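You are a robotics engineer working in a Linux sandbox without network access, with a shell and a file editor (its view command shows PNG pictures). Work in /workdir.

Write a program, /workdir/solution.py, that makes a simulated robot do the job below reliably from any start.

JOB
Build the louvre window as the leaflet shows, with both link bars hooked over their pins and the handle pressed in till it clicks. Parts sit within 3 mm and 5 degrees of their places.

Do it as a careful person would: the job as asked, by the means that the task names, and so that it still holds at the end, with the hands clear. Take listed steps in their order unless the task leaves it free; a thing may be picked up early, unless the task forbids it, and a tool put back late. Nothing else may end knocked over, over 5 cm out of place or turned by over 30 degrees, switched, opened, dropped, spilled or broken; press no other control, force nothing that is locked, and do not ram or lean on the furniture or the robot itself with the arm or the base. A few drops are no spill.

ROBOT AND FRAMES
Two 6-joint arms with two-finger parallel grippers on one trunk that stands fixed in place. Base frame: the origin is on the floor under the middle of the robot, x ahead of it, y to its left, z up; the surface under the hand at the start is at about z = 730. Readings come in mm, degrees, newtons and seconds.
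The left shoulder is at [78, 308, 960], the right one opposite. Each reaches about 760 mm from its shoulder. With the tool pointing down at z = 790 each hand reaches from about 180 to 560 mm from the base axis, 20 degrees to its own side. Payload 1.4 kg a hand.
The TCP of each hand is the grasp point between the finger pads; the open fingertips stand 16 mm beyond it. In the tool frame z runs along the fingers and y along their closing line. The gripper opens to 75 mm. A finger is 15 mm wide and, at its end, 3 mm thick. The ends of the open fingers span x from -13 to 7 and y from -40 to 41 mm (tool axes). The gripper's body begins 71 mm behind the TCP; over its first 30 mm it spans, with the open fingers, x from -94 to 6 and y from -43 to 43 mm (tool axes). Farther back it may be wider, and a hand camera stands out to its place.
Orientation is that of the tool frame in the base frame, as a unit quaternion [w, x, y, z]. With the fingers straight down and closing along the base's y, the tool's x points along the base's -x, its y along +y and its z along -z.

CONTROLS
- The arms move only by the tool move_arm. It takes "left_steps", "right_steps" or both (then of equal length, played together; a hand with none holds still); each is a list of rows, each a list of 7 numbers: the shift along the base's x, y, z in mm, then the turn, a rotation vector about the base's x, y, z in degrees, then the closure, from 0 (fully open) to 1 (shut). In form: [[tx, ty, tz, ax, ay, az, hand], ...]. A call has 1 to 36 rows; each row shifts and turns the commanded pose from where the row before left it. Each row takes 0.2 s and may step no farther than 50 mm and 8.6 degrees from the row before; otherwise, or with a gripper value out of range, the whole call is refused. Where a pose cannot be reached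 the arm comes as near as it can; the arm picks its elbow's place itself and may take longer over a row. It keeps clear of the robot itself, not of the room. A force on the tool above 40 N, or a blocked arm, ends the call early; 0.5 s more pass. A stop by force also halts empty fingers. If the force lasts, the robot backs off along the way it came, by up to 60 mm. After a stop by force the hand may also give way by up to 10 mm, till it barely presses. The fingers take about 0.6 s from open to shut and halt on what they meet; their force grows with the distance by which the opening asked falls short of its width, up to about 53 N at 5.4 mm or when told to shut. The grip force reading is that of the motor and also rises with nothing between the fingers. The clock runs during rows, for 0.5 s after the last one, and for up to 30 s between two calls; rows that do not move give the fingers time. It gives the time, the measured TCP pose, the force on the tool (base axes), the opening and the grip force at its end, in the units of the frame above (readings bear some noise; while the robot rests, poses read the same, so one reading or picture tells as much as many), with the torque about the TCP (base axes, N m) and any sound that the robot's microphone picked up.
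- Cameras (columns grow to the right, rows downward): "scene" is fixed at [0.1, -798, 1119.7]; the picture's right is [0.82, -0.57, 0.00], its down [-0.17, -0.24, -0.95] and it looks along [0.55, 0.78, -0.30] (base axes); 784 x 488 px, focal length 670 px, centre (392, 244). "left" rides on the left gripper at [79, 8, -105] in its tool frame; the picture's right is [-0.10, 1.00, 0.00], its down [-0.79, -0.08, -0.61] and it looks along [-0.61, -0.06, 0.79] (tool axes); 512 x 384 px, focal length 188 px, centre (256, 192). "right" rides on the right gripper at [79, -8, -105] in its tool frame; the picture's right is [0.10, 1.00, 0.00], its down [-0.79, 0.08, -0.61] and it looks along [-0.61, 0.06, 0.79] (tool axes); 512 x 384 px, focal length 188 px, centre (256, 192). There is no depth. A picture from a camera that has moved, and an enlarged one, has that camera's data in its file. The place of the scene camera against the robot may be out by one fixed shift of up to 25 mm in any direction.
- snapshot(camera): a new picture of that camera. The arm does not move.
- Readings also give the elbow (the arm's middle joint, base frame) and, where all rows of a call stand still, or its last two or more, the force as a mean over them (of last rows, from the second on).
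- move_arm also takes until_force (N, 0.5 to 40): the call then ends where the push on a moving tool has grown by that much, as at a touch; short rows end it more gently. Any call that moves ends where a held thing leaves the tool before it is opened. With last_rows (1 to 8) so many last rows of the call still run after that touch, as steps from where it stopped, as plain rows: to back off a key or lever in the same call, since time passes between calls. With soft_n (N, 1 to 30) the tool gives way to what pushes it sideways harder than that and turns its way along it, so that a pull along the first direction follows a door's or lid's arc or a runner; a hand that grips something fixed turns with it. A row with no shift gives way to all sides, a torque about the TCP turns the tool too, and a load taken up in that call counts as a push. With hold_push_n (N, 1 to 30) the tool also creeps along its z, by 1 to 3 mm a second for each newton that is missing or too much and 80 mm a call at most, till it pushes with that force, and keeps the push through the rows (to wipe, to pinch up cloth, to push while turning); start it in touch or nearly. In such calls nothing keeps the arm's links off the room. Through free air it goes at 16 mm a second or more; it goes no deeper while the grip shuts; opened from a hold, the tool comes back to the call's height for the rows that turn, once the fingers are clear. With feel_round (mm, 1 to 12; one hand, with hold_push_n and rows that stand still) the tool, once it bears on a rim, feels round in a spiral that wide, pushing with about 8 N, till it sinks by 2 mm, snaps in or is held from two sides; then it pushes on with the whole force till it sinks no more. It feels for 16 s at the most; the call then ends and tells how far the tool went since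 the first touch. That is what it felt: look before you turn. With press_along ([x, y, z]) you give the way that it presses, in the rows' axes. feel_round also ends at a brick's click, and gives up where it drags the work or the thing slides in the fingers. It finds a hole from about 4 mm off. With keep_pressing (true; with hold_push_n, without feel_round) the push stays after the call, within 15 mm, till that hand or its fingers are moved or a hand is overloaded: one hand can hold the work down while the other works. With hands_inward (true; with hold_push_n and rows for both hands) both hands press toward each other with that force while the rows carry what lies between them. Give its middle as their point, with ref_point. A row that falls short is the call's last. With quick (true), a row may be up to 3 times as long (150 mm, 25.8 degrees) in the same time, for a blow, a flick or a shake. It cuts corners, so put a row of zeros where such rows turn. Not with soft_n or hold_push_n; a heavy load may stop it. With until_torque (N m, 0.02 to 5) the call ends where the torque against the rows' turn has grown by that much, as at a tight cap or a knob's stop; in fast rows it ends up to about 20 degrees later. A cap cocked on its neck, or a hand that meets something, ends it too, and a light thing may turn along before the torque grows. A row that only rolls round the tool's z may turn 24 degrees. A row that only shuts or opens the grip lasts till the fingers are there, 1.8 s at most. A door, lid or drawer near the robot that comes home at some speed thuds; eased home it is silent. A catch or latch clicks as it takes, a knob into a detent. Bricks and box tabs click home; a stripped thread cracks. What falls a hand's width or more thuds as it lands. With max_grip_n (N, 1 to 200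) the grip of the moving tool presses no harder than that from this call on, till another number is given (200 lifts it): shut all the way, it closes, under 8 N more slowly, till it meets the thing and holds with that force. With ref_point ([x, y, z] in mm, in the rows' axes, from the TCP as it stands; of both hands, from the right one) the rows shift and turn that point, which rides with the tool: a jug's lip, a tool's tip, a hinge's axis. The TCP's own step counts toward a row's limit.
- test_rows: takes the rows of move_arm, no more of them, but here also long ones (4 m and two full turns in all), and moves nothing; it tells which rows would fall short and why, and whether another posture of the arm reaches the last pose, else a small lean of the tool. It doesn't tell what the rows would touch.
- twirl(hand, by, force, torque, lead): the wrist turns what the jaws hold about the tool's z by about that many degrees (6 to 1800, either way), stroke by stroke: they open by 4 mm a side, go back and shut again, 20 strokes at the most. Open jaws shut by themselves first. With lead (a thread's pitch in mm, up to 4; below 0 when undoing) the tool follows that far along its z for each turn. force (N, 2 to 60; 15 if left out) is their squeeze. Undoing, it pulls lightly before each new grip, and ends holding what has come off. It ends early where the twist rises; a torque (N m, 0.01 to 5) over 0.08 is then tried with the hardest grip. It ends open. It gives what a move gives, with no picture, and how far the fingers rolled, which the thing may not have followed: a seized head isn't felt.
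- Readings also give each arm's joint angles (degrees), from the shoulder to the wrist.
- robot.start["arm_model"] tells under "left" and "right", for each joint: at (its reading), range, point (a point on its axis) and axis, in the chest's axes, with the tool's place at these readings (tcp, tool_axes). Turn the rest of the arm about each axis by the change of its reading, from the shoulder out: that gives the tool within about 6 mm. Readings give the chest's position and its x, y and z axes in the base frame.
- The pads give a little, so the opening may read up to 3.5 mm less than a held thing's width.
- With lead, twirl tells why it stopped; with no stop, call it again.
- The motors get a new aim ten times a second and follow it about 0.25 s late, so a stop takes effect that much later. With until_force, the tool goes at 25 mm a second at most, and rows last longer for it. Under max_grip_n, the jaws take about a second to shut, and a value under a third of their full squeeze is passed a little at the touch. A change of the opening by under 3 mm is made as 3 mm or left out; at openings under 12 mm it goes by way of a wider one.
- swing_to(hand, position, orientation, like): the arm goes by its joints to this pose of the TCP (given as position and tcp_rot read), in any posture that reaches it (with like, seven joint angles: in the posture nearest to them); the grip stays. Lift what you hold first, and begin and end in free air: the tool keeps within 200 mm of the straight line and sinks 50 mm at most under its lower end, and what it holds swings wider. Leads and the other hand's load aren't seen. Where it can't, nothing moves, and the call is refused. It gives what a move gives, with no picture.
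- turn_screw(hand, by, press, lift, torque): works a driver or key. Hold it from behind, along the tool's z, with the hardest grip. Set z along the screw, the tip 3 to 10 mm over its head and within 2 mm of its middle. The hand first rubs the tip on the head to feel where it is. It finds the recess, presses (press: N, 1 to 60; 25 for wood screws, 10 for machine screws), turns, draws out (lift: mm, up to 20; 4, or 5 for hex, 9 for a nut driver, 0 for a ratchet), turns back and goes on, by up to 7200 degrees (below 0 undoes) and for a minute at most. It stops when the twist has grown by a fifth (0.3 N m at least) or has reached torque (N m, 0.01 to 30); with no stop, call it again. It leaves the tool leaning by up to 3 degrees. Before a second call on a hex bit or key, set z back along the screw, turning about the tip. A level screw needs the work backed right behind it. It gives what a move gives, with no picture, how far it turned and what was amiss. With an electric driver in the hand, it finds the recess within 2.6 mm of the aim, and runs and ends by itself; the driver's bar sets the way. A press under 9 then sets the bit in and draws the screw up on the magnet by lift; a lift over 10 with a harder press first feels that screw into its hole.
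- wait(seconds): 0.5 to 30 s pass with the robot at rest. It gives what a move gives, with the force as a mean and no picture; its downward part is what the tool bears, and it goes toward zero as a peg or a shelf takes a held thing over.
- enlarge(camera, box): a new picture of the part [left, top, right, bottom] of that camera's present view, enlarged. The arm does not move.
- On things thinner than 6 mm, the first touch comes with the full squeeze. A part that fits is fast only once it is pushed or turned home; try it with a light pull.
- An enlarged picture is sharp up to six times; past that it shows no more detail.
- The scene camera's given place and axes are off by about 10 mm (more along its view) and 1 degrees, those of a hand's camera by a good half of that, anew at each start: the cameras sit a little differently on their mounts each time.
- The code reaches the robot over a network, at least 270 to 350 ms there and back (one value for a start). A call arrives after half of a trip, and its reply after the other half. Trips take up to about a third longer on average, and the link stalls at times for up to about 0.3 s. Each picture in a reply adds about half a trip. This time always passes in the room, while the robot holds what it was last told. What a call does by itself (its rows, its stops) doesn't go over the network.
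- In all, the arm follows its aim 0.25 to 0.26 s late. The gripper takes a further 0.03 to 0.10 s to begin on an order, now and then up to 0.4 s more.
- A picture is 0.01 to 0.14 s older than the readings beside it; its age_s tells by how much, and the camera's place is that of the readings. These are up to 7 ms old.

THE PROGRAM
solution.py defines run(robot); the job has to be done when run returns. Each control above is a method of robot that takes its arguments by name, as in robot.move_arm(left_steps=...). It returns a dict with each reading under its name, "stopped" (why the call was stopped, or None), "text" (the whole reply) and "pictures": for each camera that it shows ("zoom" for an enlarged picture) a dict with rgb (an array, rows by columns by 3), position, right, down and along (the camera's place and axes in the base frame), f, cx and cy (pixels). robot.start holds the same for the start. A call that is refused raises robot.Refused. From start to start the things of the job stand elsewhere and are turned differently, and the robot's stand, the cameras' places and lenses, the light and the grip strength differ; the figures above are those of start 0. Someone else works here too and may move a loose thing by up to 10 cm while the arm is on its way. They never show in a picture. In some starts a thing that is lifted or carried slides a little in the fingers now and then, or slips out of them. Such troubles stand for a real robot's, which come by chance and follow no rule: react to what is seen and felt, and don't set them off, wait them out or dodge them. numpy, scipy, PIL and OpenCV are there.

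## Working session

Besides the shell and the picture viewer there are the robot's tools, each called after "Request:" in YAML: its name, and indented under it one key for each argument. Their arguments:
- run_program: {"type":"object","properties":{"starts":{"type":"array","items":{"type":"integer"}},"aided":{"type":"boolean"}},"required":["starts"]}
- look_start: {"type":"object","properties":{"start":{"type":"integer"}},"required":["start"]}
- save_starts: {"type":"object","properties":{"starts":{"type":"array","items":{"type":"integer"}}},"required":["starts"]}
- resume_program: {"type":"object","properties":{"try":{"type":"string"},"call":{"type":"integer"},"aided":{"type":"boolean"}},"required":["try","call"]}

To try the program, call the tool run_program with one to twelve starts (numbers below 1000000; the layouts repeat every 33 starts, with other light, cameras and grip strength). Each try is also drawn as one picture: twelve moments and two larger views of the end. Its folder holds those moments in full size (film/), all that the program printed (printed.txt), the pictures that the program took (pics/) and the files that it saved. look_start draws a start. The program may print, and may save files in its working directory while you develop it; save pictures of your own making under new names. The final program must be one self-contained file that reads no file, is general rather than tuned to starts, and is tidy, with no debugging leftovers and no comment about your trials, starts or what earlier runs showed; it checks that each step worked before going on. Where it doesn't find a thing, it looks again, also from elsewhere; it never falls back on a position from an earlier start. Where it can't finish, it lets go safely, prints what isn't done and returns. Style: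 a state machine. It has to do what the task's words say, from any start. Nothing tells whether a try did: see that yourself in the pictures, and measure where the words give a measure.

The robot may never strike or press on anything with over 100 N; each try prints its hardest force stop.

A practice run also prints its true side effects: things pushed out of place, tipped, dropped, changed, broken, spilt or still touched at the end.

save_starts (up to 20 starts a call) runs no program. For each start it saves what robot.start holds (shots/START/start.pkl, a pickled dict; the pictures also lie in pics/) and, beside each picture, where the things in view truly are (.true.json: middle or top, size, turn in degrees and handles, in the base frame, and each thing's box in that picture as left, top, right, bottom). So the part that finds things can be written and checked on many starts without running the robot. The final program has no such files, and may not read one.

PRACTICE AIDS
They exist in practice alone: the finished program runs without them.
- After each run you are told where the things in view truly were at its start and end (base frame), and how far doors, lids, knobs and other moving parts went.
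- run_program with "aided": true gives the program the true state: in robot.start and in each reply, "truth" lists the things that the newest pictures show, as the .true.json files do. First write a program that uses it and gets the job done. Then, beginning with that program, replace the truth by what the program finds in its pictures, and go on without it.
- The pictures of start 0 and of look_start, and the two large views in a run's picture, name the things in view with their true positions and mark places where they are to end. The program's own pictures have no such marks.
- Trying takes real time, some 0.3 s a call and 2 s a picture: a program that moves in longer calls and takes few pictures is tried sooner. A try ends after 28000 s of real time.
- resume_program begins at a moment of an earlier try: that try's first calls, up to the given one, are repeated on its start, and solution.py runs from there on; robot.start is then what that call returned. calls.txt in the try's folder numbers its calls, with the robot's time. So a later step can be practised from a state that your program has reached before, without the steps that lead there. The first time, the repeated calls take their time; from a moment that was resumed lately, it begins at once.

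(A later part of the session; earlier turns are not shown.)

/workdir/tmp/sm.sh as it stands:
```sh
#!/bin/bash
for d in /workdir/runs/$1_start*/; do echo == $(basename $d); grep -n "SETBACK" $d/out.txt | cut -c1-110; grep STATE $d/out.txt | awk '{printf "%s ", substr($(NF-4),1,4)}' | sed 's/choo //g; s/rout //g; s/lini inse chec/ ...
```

```bash
cd /workdir; tmp/sm.sh 033 2>&1 | cut -c1-400 | head -120; cat tmp/droptest.py; cat tmp/droptests.txt
```

```text
== 033_start1030
85:[ 410] SETBACK the part has slipped out
cali surv pick lini reco sear sear drag sear sear sear drag sear drag sear drag sear drag sear givi park 
Not done: a link bar
== 033_start1031
94:[ 447] SETBACK the part has slipped out
cali surv pick lini reco sear sear pick lini inse 
Not done: a link bar
== 033_start1032
86:[ 407] SETBACK the part has slipped out
113:[ 462] SETBACK the part has slipped out
cali surv pick lini reco sear pick reco sear drag sear drag sear drag sear drag sear drag sear drag sear givi park 
Not done: a link bar
== 033_start1035
87:[ 404] SETBACK the part has slipped out
cali surv pick lini reco sear sear pick pass OK noti park 
[ 598]    move right 23 to [ 291.2 -384.
== 033_start1037
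87:[ 410] SETBACK the part has slipped out
119:[ 477] SETBACK the handle is not where it was
152:[ 541] SETBACK the handle is not where it was
cali surv pick lini reco sear sear pick reco sear sear pick reco sear sear sear givi park 
Not done: the handle
== 033_start1040
90:[ 430] SETBACK the part has slipped out
cali surv pick lini reco sear sear sear sear pick lini inse 
Not done: a slat
== 033_start1041
87:[ 416] SETBACK the part has slipped out
cali surv pick lini reco sear pick lini inse 
Not done: a slat
== 033_start1042
85:[ 417] SETBACK the part has slipped out
cali surv pick lini reco sear pick lini inse 
Not done: a slat
import os
_TESTS = eval(open('/workdir/tmp/droptests.txt').read())
_index, _when, _share = _TESTS[int(os.getcwd().split('start')[-1].split('_')[0])]
PATIENCE = 9
_Job = Job


class Job(_Job):
    dropped, target, now = False, None, ''

    def surveying(self):
        state = super().surveying()
        self.steps = [STEPS[_index]]
        return state

    def loose(self, shape):
        parts = super().loose(shape)
        return [part for part in parts if not getattr(part, 'spare', False)]

    def routing(self):
        if not self.dropped:
            for part in super().loose(self.step.kind.shape):
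                part.spare = True
        return super().routing()

    def passing(self):
        self.now = 'passing'
        return super().passing()

    def lining_up(self):
        self.now = 'lining'
        return super().lining_up()

    def inserting(self):
        if self.step.kind in (SLATS, BARS):
            dbg.log('TEST DONE')
            return None
        return super().inserting()

    def send(self, aims, rest=0):
        arm = self.holder
        if not self.dropped and arm in aims and len(aims[arm]) > 4 and self.now and _when in ('any', self.now):
            self.dropped = True
            n = max(2, int(len(aims[arm]) * _share))
            _Job.send(self, {arm: aims[arm][:n]})
            dbg.log('DROP at', arm.held.centre)
            rows = [[0.0] * 6 + [max(0, 1 - (arm.opening + 24) / 75)]] * 5 + [[0.0] * 6 + [1.0]] * 4
            self.call('move_arm', **{arm.side + '_steps': rows})
            return False
        return _Job.send(self, aims, rest)
{1030:(9,'any',0.3),1031:(9,'any',0.6),1032:(10,'any',0.9),1035:(11,'any',0.4),1037:(11,'any',0.85),1040:(6,'any',0.25),1041:(7,'any',0.5),1042:(8,'any',0.85)}
```

```bash
cd /workdir; cat src/i_machine.py
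```

```text
# ---------------------------------------------------------------- the state machine

PATIENCE = 30
PATIENCE = 15  #DEV
TILES = np.array([(x, y) for x in (330, 620) for y in (-430, -150, 130, 410)], float)


class Job(Fitter):
    """Each state is a method that does one stage of the work and returns the next state."""

    def __init__(self, robot):
        super().__init__(robot)
        self.steps, self.detours = list(STEPS), 0
        self.surveyed, self.plan, self.spots = False, None, []

    @property
    def step(self):
        return self.steps[0]

    @property
    def holder(self):
        return next((arm for arm in self.arms if arm.held), None)

    def missing(self, shape):
        """How many parts of a shape are still to be seated."""
        return sum(step.kind.shape is shape for step in self.steps)

    def calibrating(self):
        self.locate_frame()
        for arm in self.arms:
            self.sight_fingers(arm)
        return self.surveying

    def surveying(self):
        """Looks over the table; where slats, bars or the handle are missing, it begins anew, twice at the most."""
        self.survey()
        if self.detours < 2 and sum(len(self.loose(shape)) for shape in (SLAT, BAR, HANDLE)) < 6:
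            raise Setback("not all parts were found")
        self.surveyed = True
        return self.choosing

    def relocating(self):
        self.relocate_frame()
        return self.routing if self.holder else self.choosing

    def choosing(self):
        """Decides how to get hold of a part; one that is in the seat's way goes first, unless it sits in it."""
        kind = self.step.kind
        seat = Thing(kind.shape, self.frame.T @ self.step.seat)
        parts = [part for part in self.loose(kind.shape) if seat.clearance(part.balls) < 10] or self.loose(kind.shape)
        for part in parts:
            if part.merit and part.failures < 2 and self.is_near(part, self.step, 7):
                self.plan = self.right, part
                return self.reviewing
        self.plan = self.choose(self.step, parts)
        if self.plan and self.plan.part.merit < kind.sure:
            self.spots.insert(0, (self.plan.part.centre, kind.shape.radius + (40 if self.plan.part.merit else 100)))
        elif self.plan and self.plan.part.failures % 4 < 3:
            return self.picking if isinstance(self.plan, Pick) else self.dragging
        elif self.plan:
            self.plan.part.failures += 1
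        return self.searching

    def searching(self):
        """Looks at the next spot; with none left, at the whole table, tile by tile."""
        shape = self.step.kind.shape
        self.detours += 1
        if not self.spots:
            usual = (400, 300 if shape is SLAT else -300)
            self.spots = [(tile, 170) for tile in TILES[np.argsort(norm(TILES - usual))]]
        self.inspect(shape, *self.spots.pop(0), self.missing(shape))
        return self.choosing

    def dragging(self):
        self.drag(self.plan)
        return self.choosing

    def picking(self):
        return self.routing if self.pick(self.step.kind, self.plan) else self.choosing

    def routing(self):
        """Decides whether this hand seats the part, passes it on, or lays it down to take it anew."""
        arm, kind = self.holder, self.step.kind
        if arm.held.failures >= 5 and kind in (CLIPS, HANDLES):
            return self.laying_down
        costs = self.placings(arm, self.step, inv(arm.grip)[None], np.array([arm.width]))[0]
        dbg.log("routing", arm.side, costs.min())  #DEV
        if costs.min() > 200 + 100 * arm.held.failures:
            return self.passing
        arm.grip = arm.grip @ inv(kind.symmetries[costs.argmin()])
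        return self.lining_up

    def examining(self):
        self.examine(self.holder)
        return self.routing

    def passing(self):
        self.detours += 1
        self.hand_over(self.holder, self.step)
        return self.routing

    def laying_down(self):
        self.holder.held.failures = 0
        self.lay_down(self.holder)
        return self.relocating

    def lining_up(self):
        if self.line_up(self.holder, self.step):
            return self.inserting
        self.detours += 1
        return self.routing

    def inserting(self):
        arm = self.holder
        self.enter(arm, self.step)
        self.press_home(arm, self.step)
        self.plan = arm, arm.held
        self.let_go(arm, 5, 35)
        return self.checking

    def checking(self):
        arm, part = self.plan
        sits = self.check(arm, self.step, part)
        self.lift_clear(arm)
        return self.noting if sits else self.reviewing

    def reviewing(self):
        """Looks at the seat from other sides."""
        arm, part = self.plan
        part.failures += 1
        for _ in self.tour({each: part.corners for each in self.arms}, (260, 380), 2):
            if self.check(arm, self.step, part):
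                return self.noting
        part.merit = 0.0
        raise Setback(f"the {self.step.kind.name} does not sit in its place")

    def noting(self):
        """Takes the step as done; once all parts of a kind are seated, no loose ones are left."""
        _, part = self.plan
        part.seat = self.steps.pop(0).seat
        if not self.missing(part.shape):
            self.things = [thing for thing in self.things if thing not in self.loose(part.shape)]
        self.move_frame(levelled(self.frame.T))
        self.detours, self.spots = 0, []
        return self.choosing if self.steps else self.parking

    def recovering(self):
        """Notes a part that has slipped out, gets the hands clear, and goes on from what is then known."""
        self.detours += 1
        for arm in self.arms:
            if arm.held and arm.opening < SHUT:
                part, arm.held = arm.held, None
                part.T, part.merit = shift(0, 0, TABLE - part.corners[:, 2].min()) @ part.T, 0.0
                self.things.append(part)
            elif arm.held:
                arm.held.failures += 1
            self.lift_clear(arm)
        if not self.surveyed:
            return self.restarting
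        if not self.frame.merit:
            return self.relocating
        if self.holder:
            return self.examining if self.holder.held.failures % 2 else self.routing
        return self.choosing

    def restarting(self):
        self.forget()
        return self.calibrating

    def giving_up(self):
        self.detours = 0
        for _ in range(5):
            with contextlib.suppress(Setback):
                if self.holder:
                    self.lay_down(self.holder)
        return self.parking

    def parking(self):
        self.travel({arm: REST for arm in self.arms})
        return None


def run(robot):
    job = Job(robot)
    state = job.calibrating
    job, state = dbg.start(robot, globals())  #DEV
    while state:
        dbg.state(job, state)  #DEV
        try:
            state = state()
        except (Setback, robot.Refused, ValueError, IndexError, cv2.error) as trouble:
            print(f"While {state.__name__.replace('_', ' ')}: {trouble}")
            dbg.setback()  #DEV
            state = None if state in (job.giving_up, job.parking) else job.recovering
        if job.detours > PATIENCE:
            state = job.giving_up
    for step in job.steps:
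        print("Not done:", step.name)
```

```bash
cd /workdir; cat src/f_scene.py
```

```text
# ---------------------------------------------------------------- finding things

WORKPLACE = np.array([400.0, 50.0, TABLE + 30])
UNKNOWN = Shape([block((150, 900), (-900, 900), (0, 125)), block((500, 900), (-900, 900), (0, 190)),
                 block((570, 900), (-900, 900), (0, 270))], 900)
LOW_THINGS = Shape([block((150, 900), (-900, 900), (0, 110))], 900)
OUTSKIRTS = Shape([block((150, 900), (-900, -600), (0, 110)), block((150, 900), (580, 900), (0, 110)),
                   block((660, 900), (360, 900), (0, 270)), block((840, 900), (-900, 900), (0, 400))], 900)
FLAT_DOUBT = np.array([15, 15, 0.01, 0.01, 0.01, 8])
IN_RACK = np.array([3, 3.5, 2, 0.6, 0.6, 0.9])
SURE, GLIMPSED = 0.62, 0.35


def levelled(T):
    """The nearest pose that stands flat on the table."""
    return heading(UP, T[:3, 0], [*T[:2, 3], TABLE])


class Scene(Body):
    """Finds the frame and the parts, and keeps track of them."""

    def __init__(self, robot):
        super().__init__(robot)
        self.forget()

    def forget(self):
        """Starts with nothing known of the table, and keeps the arms above all that may be on it."""
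        self.frame, self.unknown = None, Thing(UNKNOWN, shift(0, 0, TABLE))
        self.things = [Thing(PLATFORM, shift(0, 0, TABLE)), self.unknown, Thing(OUTSKIRTS, shift(0, 0, TABLE))]
        self.calibration, self.wide_views = Calibration(self.arms), []

    def loose(self, shape):
        return [thing for thing in self.things if thing.shape is shape and thing.seat is None]

    def seated(self):
        return [thing for thing in self.things if thing.seat is not None]

    def move_frame(self, T):
        self.frame.T = T
        for part in self.seated():
            part.T = T @ part.seat

    def solids(self):
        """The things that pictures show as modelled, held ones included."""
        things = self.things + [arm.held for arm in self.arms if arm.held]
        return [thing for thing in things if thing.shape not in (UNKNOWN, LOW_THINGS, OUTSKIRTS, *RACKS.values())]

    def visit(self, wishes):
        """Takes arms to where they see points: {arm: (points, distances, cost of the directions and joint angles)}."""
        goals = {arm: REST for arm in self.arms if arm not in wishes}
        for arm, wish in wishes.items():
            other = self.other(arm)
            q = np.array([0.0, 0, 90, 80, 90, 0]) if other in wishes and other not in goals else goals.get(other)
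            goals[arm] = self.vantage(arm, *wish, [self.balls(other, q)], skip=[self.unknown])
            if goals[arm] is None:
                raise Setback(f"the {arm.side} hand finds no place to look from")
        self.travel(goals)

    def tour(self, points, distances, count):
        """Takes arms, one stop after the other, to see their points from directions far apart: {arm: points}."""
        earlier = {arm: [] for arm in points}

        def cost(arm):
            whim = self.random.normal(0, 40, 3)
            return lambda directions, q: 200 * (1 - directions[:, 2]) + directions @ whim - 320 * np.minimum(
                cdist(directions, [-UP, *earlier[arm]]).min(1), 0.75)

        for _ in range(count):
            self.visit({arm: (points[arm], distances, cost(arm)) for arm in points})
            for arm in points:
                earlier[arm].append(unit(arm.camera(arm.motors)[:3, 3] - points[arm].mean(0)))
            yield

    # -- the frame

    def match_frame(self, view, seeds):
        """The frame as one picture shows it, allowing for a camera that is some degrees off; sets the view's pose."""
        light = view.unblocked(np.log(cv2.GaussianBlur(view.image[..., 2], (0, 0), 1.2) + 12))

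        def score(poses):
            bright, dark = np.split(view.probe(light, poses, FRAME_MARKS), 2, axis=1)
            contrast = np.clip(np.nan_to_num(bright - dark), -0.2, 0.35 * FRAME_WEIGHTS ** 0.7) @ FRAME_WEIGHTS ** 0.7
            tilt = np.degrees(norm(poses[:, :2, 2]))
            sunk = put(inv(poses), view.eye)[:, 2] - (view.eye[2] - TABLE)
            return contrast - (tilt / 5) ** 2 - (sunk / 20) ** 2

        poses, scores = seeds, score(seeds)
        for count, reach in ((150, 14), (30, 7)):
            poses = distinct(poses, scores, count, reach)
            poses, scores = hunt(score, [view], FRAME, poses, reach, [40, 40, 30, 8, 8, 8], self.random, keep=20)
        trials = []
        for T in distinct(poses, scores, 3, 15):
            rate = Outline(view, Thing(FRAME, T)).rater(1.3)
            poses, scores = hunt(lambda poses: 10 * score(poses) + rate(poses), [view], FRAME, np.array([T] * 12),
                                 6, [20, 20, 20, 4, 4, 4], self.random, width=20, keep=4)
            trials.append((scores[0], poses[0]))
        T = max(trials, key=lambda trial: trial[0])[1]
        level = levelled(T)
        view.T = level @ inv(T) @ view.T
        adjust([view], [Thing(FRAME, level)], [Belief(view, [15, 15, 15, 3, 3, 3])], (2, 2, 2, 1.5))
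        dbg.log("match", [int(t[0]) for t in trials])  #DEV
        return level

    def find_frame(self, view):
        """Looks for the frame anywhere in front of the robot; the brass bush tells which way round it lies.

        Returns its pose, either way round, or None.
        """
        view.T = view.arm.camera(view.motors)
        x, y, yaw = grid(np.arange(-180, 181, 12), np.arange(-240, 241, 12), np.arange(0, 180, 5))
        frame = Thing(FRAME, self.match_frame(view, shift(WORKPLACE[0] + x, WORKPLACE[1] + y, TABLE) @ turn("z", yaw)))
        share, length = support(adjust([view], [frame], [], (2,)))
        spots = [put(frame.T @ turn("z", yaw), rod("z", BUSH, [(FRAME_TOP + 5, 5)], 8)) for yaw in (0, 180)]
        colours = [sample(view.image, view.pixels(spot)).mean(0) + 5 for spot in spots]
        brass = [np.log(green / blue) for _, green, blue in colours]
        dbg.log("frame", share, length, brass, frame.T[:3, 3])  #DEV
        if share < 0.62 or length < 950:
            return None
        if abs(brass[0] - brass[1]) > 0.3 and view.shows(spots[np.argmax(brass)]).all():
            self.frame = Thing(FRAME, frame.T @ turn("z", 180 * np.argmax(brass)))
            self.frame.merit = 1.0
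            self.things.append(self.frame)
        return frame.T

    def orient(self, view, landmarks, rough=False):
        """Sets a view's pose by things whose places are known, and returns their outlines.

        A rough search, for the frame, allows for a camera that is some centimetres off.
        """
        view.T = view.arm.camera(view.motors)
        if rough:
            slips = self.random.normal(size=(6000, 6)) * [15, 15, 12, 4, 4, 4]
            view.T = self.frame.T @ inv(self.match_frame(view, nudge(self.frame.T, slips, view.eye))) @ view.T
        return register(view, landmarks, (2 if rough else 4) * CAMERA_DOUBT, self.random, self.solids())

    def sight(self, view, landmark, rough=False):
        """Calibrates with a view of a landmark; tells whether the landmark was seen well enough for that."""
        outlines = self.orient(view, [landmark], rough)
        share, length = support(outlines)
        dbg.log("sight", view.arm.side, view.n, "%.2f %d" % (share, length), gap(view.T, view.arm.camera(view.motors)))  #DEV
        if share < 0.6 or length < 4.5 * landmark.shape.radius:
            return False
        self.calibration.add(outlines[0])
        self.calibration.solve()
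        return True

    def sight_fingers(self, arm):
        """Finds how the camera sits on the hand from a picture of the open fingers."""
        tips = Thing(fingertips(arm.opening), np.eye(4))
        view = self.look(arm, put(arm.tool, np.vstack(tips.shape.solids)))
        view.T, view.blocked[:] = arm.mount(), 9999
        rate = Outline(view, tips).rater(1.5)
        poses, _ = hunt(rate, [view], tips.shape, np.array([tips.T] * 10), 2.5, [3, 3, 4, 0.4, 0.4, 0.4], self.random)
        view.T = inv(poses[0]) @ view.T
        outlines = adjust([view], [tips], [Belief(view, [2, 2, 2, 0.3, 0.3, 0.3])], (1, 1, 0.7, 0.7))
        dbg.log("fingers", arm.side, support(outlines), gap(view.T, arm.mount()))  #DEV
        if support(outlines)[0] > 0.7:
            self.calibration.add(outlines[0], on_hand=True)
            self.calibration.solve()

    def locate_frame(self):
        """Finds the frame, and calibrates both arms by seeing it in many postures."""
        def wish(arm, points, distances, x, y):
            earlier = np.array([arm.q] + [sighting[0] for sighting in self.calibration.sightings[arm]])
            best, variety = unit([x, -y * arm.sign, 0.85]), 2 * bool(self.frame)
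            return points, distances, lambda directions, q: (220 * norm(directions - best)
                                                             - variety * np.minimum(cdist(q, earlier).min(1), 85))

        points = WORKPLACE + block((-170, 170), (-200, 200), [0])
        for lean in [(-0.1, 0.45), (0.1, 0.7), (-0.4, 0.45), (0, 0.2)] * 3:
            distances = (300, 400) if self.frame else (380, 460)
            self.visit({arm: wish(arm, points, distances, *lean) for arm in (self.right, self.left)})
            views = [self.look(arm) for arm in (self.right, self.left)]
            self.wide_views += views
            for view in views:
                T = self.frame.T if self.frame else self.find_frame(view)
                if T is not None:
                    points = put(T, block((-140, 140), (-140, 140), [FRAME_TOP]))
            if self.frame:
                for view in views:
                    self.sight(view, self.frame, rough=True) or self.sight(view, self.frame, rough=True)
                if min(map(len, self.calibration.sightings.values())) >= 4:
                    return
        raise Setback("the frame can't be seen well enough")

    # -- the parts

    def refresh(self, views):
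        for view in views:
            view.T = view.arm.camera(view.motors)
        return views

    def find_standing(self, views, shape, xs, ys, yaws, limit, least, widths, height=0.0, doubt=FLAT_DOUBT):
        """Things that stand upright, at about a known height, anywhere in a part of the table."""
        x, y, yaw = grid(xs, ys, yaws)
        seeds = shift(x, y, TABLE + height) @ turn("z", yaw)
        merit = tint(views, shape.colour, seeds, shape.spots)
        seeds = seeds[np.argsort(-merit)[:8000]]
        for thing in self.solids():
            seeds = seeds[thing.distance(put(seeds, shape.spots[::3])).min(1, initial=9) > 0]

        def prior(poses):
            return -((poses[:, 2, 3] - TABLE - height) / 25) ** 2 - 3 * (1 - poses[:, 2, 2])

        found = search(views, shape, seeds, doubt, widths, limit, least, self.random, prior)
        dbg.log("standing", shape.colour, [(gap(t.T, shift(0, 0, 0)), round(float(t.score), 2)) for t in found])  #DEV
        return found

    def find_racked(self, views, shape, low, high, limit):
        """Slats or bars that stand on edge in their rack, in a part of the table."""
        found = self.find_standing(views, shape, np.arange(low[0], high[0], 12), np.arange(low[1], high[1], 4),
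                                   np.arange(-21, 22, 3), limit, 0.1, (4, 3, 1.5), 6.0, [15, 15, 2, 0.01, 0.01, 5])
        for part in found:
            refit(views, part, IN_RACK * [4, 0.4, 0.5, 0.3, 0.3, 0.5], self.random, part.T[:3, :3])
        return found

    def confirm(self, views, parts, doubt):
        """Fits the parts' edges to the views; returns those that the views bear out, each with its merit."""
        beliefs = [Belief(view, CAMERA_DOUBT) for view in views] + [Belief(part, doubt) for part in parts]
        outlines = adjust(views, parts, beliefs, (2, 2, 1.5, 1.5), self.solids())
        for part in parts:
            share, length = support(outlines, part)
            part.merit = share * min(1, length / (6 * part.shape.radius))
            dbg.log("stray", part.centre, "%.2f %.2f %d" % (part.score, share, length), part.T[2, :3])  #DEV
        dbg.fit("strays", outlines, None, None)  #DEV
        return [part for part in parts if part.merit > 0.4]

    def find_strays(self, views, shape, low, high, limit):
        """Parts that lie any way up in a part of the table; they replace those that were known there."""
        old = [part for part in self.loose(shape) if (low < part.centre[:2]).all() and (part.centre[:2] < high).all()]
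        self.things = [thing for thing in self.things if thing not in old]
        found = self.confirm(views, self.find_racked(views, shape, low, high, limit), IN_RACK) if shape in RACKS else []
        if len(found) < max(len(old), 1):
            known = [thing for thing in self.solids()
                     if thing.shape.colour in (shape.colour, "pale") or thing.shape is PLATFORM]
            rest = [view.without(known + found) for view in views]
            if shape.colour == "dark":
                seeds, widths = tumbled(rest, shape, low, high, self.solids(), self.random), (3, 1.5)
            else:
                seeds, widths = strewn(shape, low, high, self.random), (5, 2.5, 1.2)
            strays = search(rest, shape, seeds, [10, 10, 8, 20, 20, 20], widths, limit + 1 - len(found), 0.45,
                            self.random, lambda poses: resting(shape, poses), by_colour=shape is not BAR)
            found += self.confirm(views, strays, [3, 3, 3, 8, 8, 8])
        for part, earlier in itertools.product(found, old):
            if norm(earlier.centre - part.centre) < 25:
                part.merit, part.failures = max(part.merit, min(earlier.merit + 0.12, SURE)), earlier.failures
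        self.things += sorted(found, key=lambda part: -part.merit)[:limit]

    def find_tray(self, views):
        """The tray, that way round which the pictures bear out best; the sights of it calibrate the arm."""
        trials = []
        for yaws in (np.arange(-90, 90, 10), np.arange(90, 270, 10)):
            for tray in self.find_standing(self.refresh(views), TRAY, np.arange(260, 640, 14), np.arange(-450, 0, 14),
                                           yaws, 1, 0.15, (5, 2)):
                beliefs = [Belief(view, 2 * CAMERA_DOUBT) for view in self.refresh(views)] + [Belief(tray, FLAT_DOUBT)]
                for _ in range(2):
                    for view in views:
                        self.orient(view, [tray])
                    outlines = adjust(views, [tray], beliefs, (5, 5, 3, 3, 2, 1.5), self.solids())
                trials.append((support(outlines)[0], tray))
        dbg.log("tray", [round(float(t[0]), 2) for t in trials])  #DEV
        share, tray = max(trials, key=lambda trial: trial[0], default=(0, None))
        if share > 0.5:
            self.things.append(tray)
            for view in views:
                self.sight(view, tray)
            self.find_handle(self.refresh(views), tray)

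    def find_handle(self, views, tray):
        """The handle, where it stands in the tray's boss."""
        stand = tray.T @ shift(*BOSS, 6)
        seeds = nudge(stand, self.random.normal(size=(300, 6)) * [1, 1, 1, 4, 4, 0])
        for handle in search(views, HANDLE, seeds, [2, 2, 1, 4, 4, 0.1], (2.5, 1.2), 1, 0.3, self.random,
                             lambda poses: -np.sum((gap(poses, stand) / [10, 10, 10, 30, 30, 99]) ** 2, -1)):
            dbg.log("handle", gap(handle.T, stand), handle.score)  #DEV
            handle.merit = 1.0
            self.things.append(handle)

    def survey(self):
        """Looks over the table on both sides of the frame and notes all that is on it."""
        near, far = block((170, 480), (-540, -40), [TABLE + 15]), block((440, 780), (-520, -60), [TABLE + 15])
        rack = block((260, 620), (110, 470), [TABLE + 70])
        views = {arm: [] for arm in self.arms}
        for _ in self.tour({self.right: near, self.left: rack}, (340, 420), 3):
            for arm, points in ((self.right, near), (self.left, rack)):
                self.wide_views.append(self.look(arm))
                self.sight(self.wide_views[-1], self.frame)
                views[arm].append(self.look(arm, points))
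            views[self.right].append(self.look(self.right, far))
        self.things += self.find_standing(self.refresh(self.wide_views), LEAFLET, np.arange(460, 860, 25),
                                          np.arange(-900, 400, 25), np.arange(-16, 17, 8), 2, 0.33, (14, 6),
                                          doubt=FLAT_DOUBT * [2, 2, 1, 1, 1, 1])
        self.unknown.shape = LOW_THINGS
        for _ in self.tour({self.right: far}, (290, 380), 2):
            views[self.right].append(self.look(self.right, far))
        self.things.remove(self.unknown)
        self.find_tray(views[self.right])
        for arm, shape, y, count in ((self.left, SLAT, 0, 3), (self.right, BAR, -580, 2)):
            for part in self.find_racked(self.refresh(views[arm]), shape, (260, y), (640, y + 580), count):
                part.merit = 1.0
                self.things += [part, Thing(RACKS[shape], levelled(part.T))]
        self.find_strays(views[self.right], CLIP, np.array([180, -580]), np.array([800, 20]), 6)

    def inspect(self, shape, centre, reach, limit):
        """Looks from three sides for parts of a shape around a point on the table."""
        arm = self.left if centre[1] > 60 else self.right
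        points = block((-reach, reach), (-reach, reach), [0]) + [*centre[:2], TABLE + 15]
        views = [self.look(arm, points) for _ in self.tour({arm: points}, (130 + reach, 210 + reach), 3)]
        self.find_strays(views, shape, centre[:2] - reach, centre[:2] + reach, limit)

    def relocate_frame(self):
        """Finds the frame again after it has been moved, with all that is seated in it."""
        points = put(self.frame.T, block((-200, 200), (-200, 200), [FRAME_TOP]))
        x, y, yaw = grid(np.arange(-120, 121, 8), np.arange(-120, 121, 8), np.arange(-40, 41, 4))
        for arm in self.arms:
            for _ in self.tour({arm: points}, (380, 460), 2):
                view = self.look(arm)
                level = self.match_frame(view, self.frame.T @ shift(x, y, 0) @ turn("z", yaw))
                T = arm.camera(arm.motors) @ inv(view.T) @ level
                if support(adjust([view], [Thing(FRAME, level)], [], (2,)))[0] > 0.5:
                    self.move_frame(levelled(T))
                    self.frame.merit = 1.0
                    return
        raise Setback("the frame can't be found again")
```

```bash
cd /workdir; cat src/g_plans.py
```

```text
# ---------------------------------------------------------------- grasps and plans

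FINGERTIP, BACK_OFF = 16.0, 48.0
HANDOVER_COST, DRAG_COST = 120.0, 300.0
SWAY = np.array([(x, y, 1.5, 0) for x in (-3.5, 3.5) for y in (-3.5, 3.5)])
PAD = np.array([0.0, 0.0, 9.0])
CLOSING = {"x": turn("z", 90) @ turn("x", 180), "y": turn("x", 180), "z": turn("x", 90)}
Pinch = collections.namedtuple("Pinch", "centre axis width angles beyond cost")


class Kind:
    """A kind of part: its shape, the turns that leave it the same, and the ways to hold it.

    A pinch has the pads close on a point along an axis, from several angles, with the tips so far beyond the point.
    The part comes out of its rack by lift. It is measured at rise above its seat, and its tips begin to go in at
    entry above it; it is pressed home with one of the forces (N) after the other. Its twins are poses that look much
    like it. It counts as seen where pictures bear out the share sure of its outline.
    """

    def __init__(self, name, shape, symmetries, pinches, lift, rise, entry, tips, forces=(7, 12), twins=(), sure=SURE):
        self.name, self.shape, self.symmetries = name, shape, np.reshape(symmetries, (-1, 4, 4))
        self.lift, self.rise, self.entry, self.tips = lift, rise, entry, np.array(tips, float)
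        self.forces, self.twins, self.sure = forces, twins, sure
        rows = [(S @ shift(*pinch.centre) @ CLOSING[pinch.axis] @ turn("y", angle) @ turn("z", flip)
                 @ shift(0, 0, pinch.beyond - FINGERTIP), pinch.width, pinch.cost)
                for pinch in pinches for S in self.symmetries for angle in pinch.angles for flip in (0, 180)]
        grasps, widths, costs = map(np.array, zip(*rows))
        keep = np.zeros(len(rows), bool)
        keep[np.unique(grasps.round(2).reshape(-1, 16) + 0.0, axis=0, return_index=True)[1]] = True
        keep &= Thing(shape, np.eye(4)).clearance(carry(grasps, hand_balls(widths + 2))) > 0
        self.grasps, self.widths, self.costs = grasps[keep], widths[keep], costs[keep]

    def pairs(self):
        """For each two grasps, the cost of having both on the part at once."""
        return np.array([self.beside(grasp) for grasp in self.grasps])

    def beside(self, grasp):
        """For each grasp, the cost of taking it while another hand has this one."""
        room = hand_room(carry(inv(grasp) @ self.grasps, hand_balls(self.widths + 16)))
        facing = self.grasps[:, :3, 2] @ grasp[:3, 2]
        return np.where((room > 3) & (facing < 0.55), 8 * np.maximum(14 - room, 0) + 20 * np.maximum(facing, 0), np.inf)


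@functools.cache
def hand_field():
    """Distances from a hand with any opening up to 50 mm, on a grid of 4 mm in the tool's axes."""
    balls = hand_balls(np.array([8, 30, 50])).reshape(-1, 4)
    points = block(*(np.arange(-a, b, 4) for a, b in ((140, 148), (100, 104), (240, 60))))
    return np.concatenate([(cdist(some, balls[:, :3]) - balls[:, 3]).min(1)
                           for some in np.array_split(points, 40)]).reshape(72, 51, 75)


def hand_room(balls):
    """The least distance from a hand to each set of balls, which are given in its tool's axes."""
    cells = np.clip(((balls[..., :3] + [140, 100, 240]) / 4).round().astype(int), 0, [71, 50, 74])
    outside = norm(balls[..., :3] + [140, 100, 240] - 4 * cells)
    inside = hand_field()[cells[..., 0], cells[..., 1], cells[..., 2]].clip(0)
    return (np.hypot(inside, outside) - balls[..., 3]).min(-1)


AROUND, ABOVE = range(0, 360, 15), range(-60, 61, 12)
CLIPS = Kind("clip", CLIP, np.eye(4), [
    Pinch((0, 0, 36), "x", 32.5, AROUND, 7, 0), Pinch((0, 0, 27), "x", 32.5, AROUND, 7, 12),
    Pinch((0, 0, 44), "x", 32.5, AROUND, 7, 12),
    Pinch((-1, 0, PIN_Z), "x", 30.5, AROUND, 7, 25), Pinch((-7, 0, 60), "x", 19, AROUND, 7, 25),
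    Pinch((-7, 0, 5), "x", 19, AROUND, 7, 25),
    Pinch((-7, 0, 77), "y", 12, range(-108, 109, 12), 9, 0), Pinch((10, 0, 34), "y", 16, range(0, 360, 30), 7, 10),
    Pinch((-7, 0, 6), "y", 12, range(135, 286, 15), 7, 10)], lift=30, rise=58, entry=26, tips=[(12, 0, 14)],
    twins=[shift(x, 0, 45) @ turn(axis, 180) @ shift(-x, 0, -45) for axis, x in (("x", 0), ("y", -7), ("z", -7))])
SLATS = Kind("slat", SLAT, turn("z", [[0], [180]]) @ shift(0, 0, 50) @ turn("x", [0, 180]) @ shift(0, 0, -50), [
    Pinch((0, 0, 82), "y", 5, ABOVE, 14, 0), Pinch((35, 0, 82), "y", 5, ABOVE, 14, 25),
    Pinch((70, 0, 82), "y", 5, ABOVE, 14, 70), Pinch((86, 0, 50), "y", 5, (-120, -90, -60, 60, 90, 120), 14, 80)],
    lift=50, rise=108, entry=86, tips=[(-105, 0, 0), (105, 0, 0)])
BARS = Kind("link bar", BAR, turn("z", [0, 180]), [
    Pinch((44, 0, 18), "y", 4, ABOVE, 6, 0), Pinch((32, 0, 18), "y", 4, ABOVE, 6, 5),
    Pinch((56, 0, 18), "y", 4, ABOVE, 6, 12), Pinch((0, 0, 14), "y", 4, range(0, 360, 30), 7, 0),
    Pinch((0, 0, 12), "z", 24, range(-30, 211, 30), 2, 30)],
    lift=25, rise=46, entry=19, tips=[(-SOCKET_PITCH, 0, 0), (SOCKET_PITCH, 0, 0)], sure=0.48)
HANDLES = Kind("handle", HANDLE, turn("z", np.arange(0, 360, 20)), [
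    Pinch((0, 0, 62), "y", 17, range(0, 121, 15), 9, 0), Pinch((0, 0, 20), "y", 8, (90, 120, 150, 180), 5, 20)],
    lift=28, rise=36, entry=BUSH_TOP - HANDLE_Z, tips=[(0, 0, 0)], forces=(22, 28, 34, 34))

Step = collections.namedtuple("Step", "kind seat name")
STEPS = (
    [Step(CLIPS, shift(side * JAMB, y, 5) @ turn("z", 90 - 90 * side), f"a clip in the jamb {word} the bush")
     for side, word in ((-1, "without"), (1, "with")) for y in (SOCKET_PITCH, 0, -SOCKET_PITCH)]
    + [Step(SLATS, shift(0, y, 9), "a slat") for y in (SOCKET_PITCH, 0, -SOCKET_PITCH)]
    + [Step(BARS, shift(side * BAR_X, 0, PIN_Z + 8 - NOTCH_TOP) @ turn("z", 90), "a link bar") for side in (-1, 1)]
    + [Step(HANDLES, shift(*BUSH, HANDLE_Z), "the handle")])
Pick = collections.namedtuple("Pick", "cost arm part grasp width opening")
Drag = collections.namedtuple("Drag", "cost arm part tool motion")


class Planner(Scene):
    """Chooses grasps, and the hands that a part goes through on the way to its seat."""

    def strain(self, arm, q):
        """The cost of postures near the joints' limits; the first axis runs over the poses of one movement."""
        return np.nan_to_num(70 * np.exp(-arm.room(q).min(0) / 6), nan=np.inf)

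    def placings(self, arm, step, grasps, widths):
        """The cost of seating the part with each grasp, in each of its equal poses."""
        seats = self.frame.T @ step.seat @ step.kind.symmetries
        tools, widths = seats @ grasps[:, None], np.repeat(widths[:, None], len(seats), 1)
        lean = np.degrees(np.arccos(np.clip(-tools[..., 2, 2], -1, 1)))
        lifts = shift(0, 0, np.array([0, 0.5, 1]) * step.kind.rise)[:, None, None]
        q = arm.ik(np.concatenate([lifts @ tools, [tools @ shift(0, 0, -35)]]), margin=0)
        costs = self.strain(arm, q) + lean ** 2 / 40 + np.where(lean > 66, np.inf, 0)
        if step.kind is CLIPS:
            costs += 15 * (grasps[:, 0, 0] < 0)[:, None]
        if step.kind is HANDLES:
            costs[costs > np.sort(costs, 1)[:, 1:2]] = np.inf
        open_ = np.isfinite(costs)
        q = q[:, open_]
        balls = arm.balls(q, widths[open_] + 10)
        pressing = q[0] + arm.yielding(q[0], -step.kind.forces[-2] * UP, arm.fk(q[0])[..., :3, 3])
        room = np.min([self.clearance(balls, most=6).min(0), arm.own_room(q, balls).min(0), 3 * arm.room(pressing),
                       arm.own_room(pressing, arm.balls(pressing, widths[open_])) - 3], 0)
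        costs[open_] += np.where(room > 0.5, 6 * np.maximum(6 - room, 0), np.inf)
        costs[open_] += 8 * np.maximum(np.abs(pressing - q[0]).max(1) - 11, 0)
        return costs

    def prospects(self, step):
        """For each arm and grasp, the cost of getting the part seated from there, with up to three handovers."""
        kind = step.kind
        values = {arm: self.placings(arm, step, kind.grasps, kind.widths).min(1) + kind.costs for arm in self.arms}
        for _ in range(3):
            passed = {arm: (kind.pairs + values[self.other(arm)]).min(1) for arm in self.arms}
            values = {arm: np.minimum(values[arm], HANDOVER_COST + kind.costs + passed[arm]) for arm in self.arms}
        return values

    def pickings(self, arm, kind, part, values):
        """The best way for the arm to pick the part up, given what each grasp is worth afterwards; or None."""
        index, roll, lift = grid(np.flatnonzero(np.isfinite(values)), (-8, 0, 8), (0, 2, 4))
        index = index.astype(int)
        tools = shift(0, 0, lift) @ part.T @ kind.grasps[index] @ shift(0, 0, 9) @ turn("x", roll) @ shift(0, 0, -9)
        away = [tools @ shift(0, 0, -back) for back in (0, 14, BACK_OFF)]
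        q = arm.ik(np.array([*away, shift(0, 0, kind.lift) @ tools]), margin=0)
        costs = values[index] + self.strain(arm, q) + 30 * (1 + tools[:, 2, 2]) + 1.2 * np.abs(roll) + 9 * lift
        costs += self.random.uniform(0, 25 * part.failures, len(costs))
        best = np.flatnonzero(np.isfinite(costs) & (tools[:, 2, 2] < 0))
        best = best[np.argsort(costs[best])[:500]]
        index, tools, q, costs = index[best], tools[best], q[:, best], costs[best]
        widths, soft, picks = kind.widths[index], self.loose(CLIP), []
        for margin, cost in ((12, 0), (7, 12), (4, 35)) if len(best) else ():
            balls = arm.balls(q[[0, 0, 1, 2]], widths + 2 * margin * np.array([[0], [1], [1], [1]]))
            hard = self.clearance(balls, [part, *soft], 0).min(0)
            beside = self.apart(balls[1] + SWAY[:, None, None], [part, *soft], 0).min(0)
            others = np.min([np.full(len(best), 30)]
                            + [thing.clearance(balls, 4).min(0) for thing in soft if thing is not part], 0)
            total = costs + cost - 28 * beside + 14 * np.maximum(4 - others, 0)
            total[(hard < -1.2) | (others < -2.5) | (arm.own_room(q[[0, 0, 1, 2]], balls).min(0) < 0)] = np.inf
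            k = total.argmin()
            if np.isfinite(total[k]):
                picks.append(Pick(total[k], arm, part, inv(part.T) @ tools[k], widths[k], widths[k] + 2 * margin))
        return min(picks, key=lambda pick: pick.cost, default=None)

    def burden(self, part):
        """The cost of taking a part that others lie on, or that was hard to make out or to pick."""
        raised = np.array([part.balls + [0, 0, h, 0] for h in (0, 6, 14, 24)])
        rooms = [thing.clearance(raised) for thing in self.loose(CLIP) if thing is not part]
        covered = sum(room[1:].min() < min(room[0] - 1.5, -1) for room in rooms)
        return 150 * covered + 400 * max(SURE + 0.08 - part.merit, 0) + 60 * part.failures

    def choose(self, step, parts):
        """The best pick for a step among these parts, or a drag that makes a better one possible; or None."""
        def cost(plan):
            return plan.cost + self.burden(plan.part) if plan else np.inf

        values, pairs = self.prospects(step), list(itertools.product(self.arms, parts))
        plans = [self.pickings(arm, step.kind, part, values[arm]) for arm, part in pairs]
        dbg.log("picks", [(p.arm.side, p.part.centre.round(), int(p.cost), int(self.burden(p.part))) for p in plans if p])  #DEV
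        if step.kind is not SLATS and all(not plan or plan.cost > values[plan.arm].min() + DRAG_COST for plan in plans):
            plans += [self.plan_drag(arm, step.kind, part, values[arm]) for arm, part in pairs]
            dbg.log("drags", [(p.arm.side, p.part.centre.round(), int(p.cost), gap(p.motion @ p.tool, p.tool)[[0, 1, 5]]) for p in plans[len(pairs):] if p])  #DEV
        return min(plans, key=cost, default=None)

    def comfort(self, arm, balls, skip):
        """The cost of leaving a part's balls at places where they are hemmed in or hard to reach."""
        x, y, _ = np.moveaxis(balls[..., :3].mean(-2), -1, 0)
        far = np.hypot(x - arm.base()[0, 3], y - arm.base()[1, 3]) - 480
        return 4 * (35 - self.apart(balls, skip, 35)) + np.maximum([far, 300 - x, (-400 - y) / 2], 0).sum(0)

    def hardship(self, arm, kind, part, values, motions):
        """Roughly what it would cost to pick a part up after each of these motions over the table."""
        tools = part.T @ kind.grasps
        index = np.flatnonzero((tools[:, 2, 2] < -0.75) & (np.abs(tools[:, 2, 1]) < 0.3))
        tools = shift(0, 0, 8) @ motions[:, None] @ tools[index]
        costs = values[index] + self.strain(arm, arm.ik(np.array([tools, tools @ shift(0, 0, -BACK_OFF)])))
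        near = np.nonzero(np.isfinite(costs))
        hands = carry(tools[near], hand_balls(kind.widths[index[near[1]]] + 20)[:, ::3])
        costs[near] += 25 * (6 - self.apart(hands, [part], 6))
        return costs.min(1, initial=700)

    def drags(self, arm, kind, part, values):
        """Paths along which a part can be dragged, and what each costs till it is picked, further drags included."""
        x, y, spin = grid(np.arange(-175, 176, 25), np.arange(-175, 176, 25), np.arange(-75, 76, 25))
        steps, marks = np.c_[x, y, 0 * x, np.outer(spin, UP)], np.c_[x, y, spin]
        paths = nudge(np.eye(4), np.multiply.outer(np.linspace(0, 1, 9), steps), part.centre)
        swept = carry(paths[1:], part.balls[::len(part.balls) // 40 + 1] + [0, 0, 1.5, 0])
        bumps = 40 * np.maximum(-self.apart(swept, [part, *self.loose(CLIP)], 1), 0)
        places = 0.4 * self.comfort(arm, swept[-1], [part]) + bumps[-1]
        direct = later = places + self.hardship(arm, kind, part, values, paths[-1])
        hops = cdist(marks, marks)
        hops = np.where(hops < 40, 0.25 * hops + 0.2 * places, np.inf)
        for _ in range(12):
            later = np.minimum(later, (hops + later).min(1))
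        costs = np.minimum(direct, later + DRAG_COST / 2) + bumps.max(0) + 0.3 * norm(marks * [1, 1, 1.5])
        return paths[:, norm(marks) > 0], costs[norm(marks) > 0]

    def plan_drag(self, arm, kind, part, values, count=12000):
        """The best way to drag and turn a part into the open, with the shut fingertips on top of it; or None."""
        balls = part.balls[self.random.integers(len(part.balls), size=count)]
        fingers = np.c_[self.random.normal(size=(count, 2)) * self.random.uniform(0, 1.5, (count, 1)), -np.ones(count)]
        tips = heading(fingers, self.random.normal(size=(count, 3)), balls[:, :3] + balls[:, 3:] * UP)
        tools = tips @ shift(0, 0, -FINGERTIP)
        q = arm.ik(shift(0, 0, [[35], [3]]) @ tools)
        able = np.flatnonzero(np.isfinite(q[..., 0]).all(0))[:1000]
        hand, light = arm.balls(q[:, able], 0.0), [part, *self.loose(CLIP)]
        able = able[np.minimum(self.clearance(hand, light, 3) - 2, self.apart(hand, most=1)).min(0) > 0]
        if not len(able):
            return None
        paths, efforts = self.drags(arm, kind, part, values)
        efforts += self.random.uniform(0, 30 * part.failures, len(efforts))
        some = np.argsort(efforts)[(600 * self.random.random(count) ** 3).astype(int)]
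        able = self.random.choice(able, count)
        paths, tools = paths[::2, some], tools[able]
        q = arm.ik(shift(0, 0, 3) @ paths @ tools)
        costs = efforts[some] + self.strain(arm, q) + 80 * (1 + tools[:, 2, 2]) + norm(balls[able, :3] - part.centre)
        for k in np.argsort(costs)[:min(500, np.isfinite(costs).sum())]:
            hand = arm.balls(q[:, k], 0.0)
            if min(self.clearance(hand, light).min() - 2, arm.own_room(q[:, k], hand).min() - 8) > 0:
                return Drag(costs[k] + DRAG_COST / 2, arm, part, tools[k], paths[-1, k])
        return None

    def plan_lay_down(self, arm, count=40000):
        """A tool pose at which the held part touches a free part of the table and lies as low as it can."""
        part = arm.held
        parts = pose(Rotation.random(count, self.random).as_matrix()) @ shift(*-part.shape.centre)
        balls = carry(parts, part.shape.balls[::len(part.shape.balls) // 40 + 1])
        heights = -(balls[..., 2] - balls[..., 3]).min(1)
        x, y = self.random.uniform([300, -480], [620, 480], (count, 2)).T
        tools = shift(x, y, TABLE + heights) @ parts @ inv(arm.grip)
        q = arm.ik(shift(0, 0, [[0], [45]]) @ tools)
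        hand = carry(tools, hand_balls(arm.width + 16)[::6])
        costs = self.strain(arm, q) + 4 * heights
        costs[(hand[..., 2] - hand[..., 3]).min(1) <= TABLE + 3] = np.inf
        best = np.argsort(costs)[:min(600, np.isfinite(costs).sum())]
        costs = costs[best] + self.comfort(arm, carry(tools[best] @ arm.grip, part.shape.balls), [])
        for k in best[np.argsort(costs)]:
            hand = self.balls(arm, q[:, k], arm.width + 16, load=False)
            if min(self.clearance(hand).min(), arm.own_room(q[:, k], hand).min()) > 2:
                return tools[k]
        raise Setback("there is no free place on the table")

    def meeting(self, giver, kind, grasp, width):
        """Joint angles at which the other hand can come in to this grasp on the giver's part, with their cost."""
        taker, count = self.other(giver), 30000
        axes = Rotation.random(count, self.random).as_matrix()
        places = self.random.uniform([250, -170, TABLE + 130], [480, 200, TABLE + 300], (count, 3))
        parts = pose(axes, places) @ shift(*-kind.shape.centre)
        parts = parts[np.isfinite(giver.ik(parts @ inv(giver.grip), margin=6)[:, 0])]
        ways = shift(0, 0, [[0], [-BACK_OFF]])
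        gives, takes = giver.ik(parts @ inv(giver.grip) @ ways, margin=6), taker.ik(parts @ grasp @ ways, margin=6)
        costs = (self.strain(giver, gives) + self.strain(taker, takes) + 0.2 * (parts[:, 2, 3] - TABLE)
                 + 0.2 * (norm(gives[0] - giver.q) + norm(takes[0] - Calibration.USUAL)))
        for k in np.argsort(costs)[:min(60, np.isfinite(costs).sum())]:
            one, two = self.balls(giver, gives[:, k]), taker.balls(takes[:, k], width + 24)
            links = sum(map(len, LINK_BALLS))
            apart = min(between(one[0, :links], two[0]), between(two[0, :links], one[0]))
            rooms = [self.clearance(one).min(), self.clearance(two).min(), apart - 10, between(one[0], two[1]) + 12,
                     giver.own_room(gives[:, k], one).min() + 20, taker.own_room(takes[:, k], two).min() + 20]
            if min(rooms) > 25:
                return costs[k], gives[0, k], takes[1, k]
        return None

    def plan_handover(self, giver, step):
        """The other hand's grasp, its width, and the joint angles of both arms as that hand comes in."""
        kind, plans = step.kind, []
        costs = kind.beside(inv(giver.grip)) + self.prospects(step)[self.other(giver)]
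        for tried, k in enumerate(np.argsort(costs)[:min(24, np.isfinite(costs).sum())]):
            if plans and tried >= 5:
                break
            meeting = self.meeting(giver, kind, kind.grasps[k], kind.widths[k])
            if meeting:
                plans.append((costs[k] + meeting[0], kind.grasps[k], kind.widths[k], *meeting[1:]))
        if not plans:
            raise Setback(f"the {kind.name} can't be passed to the other hand")
        return min(plans, key=lambda plan: plan[0])[1:]
```

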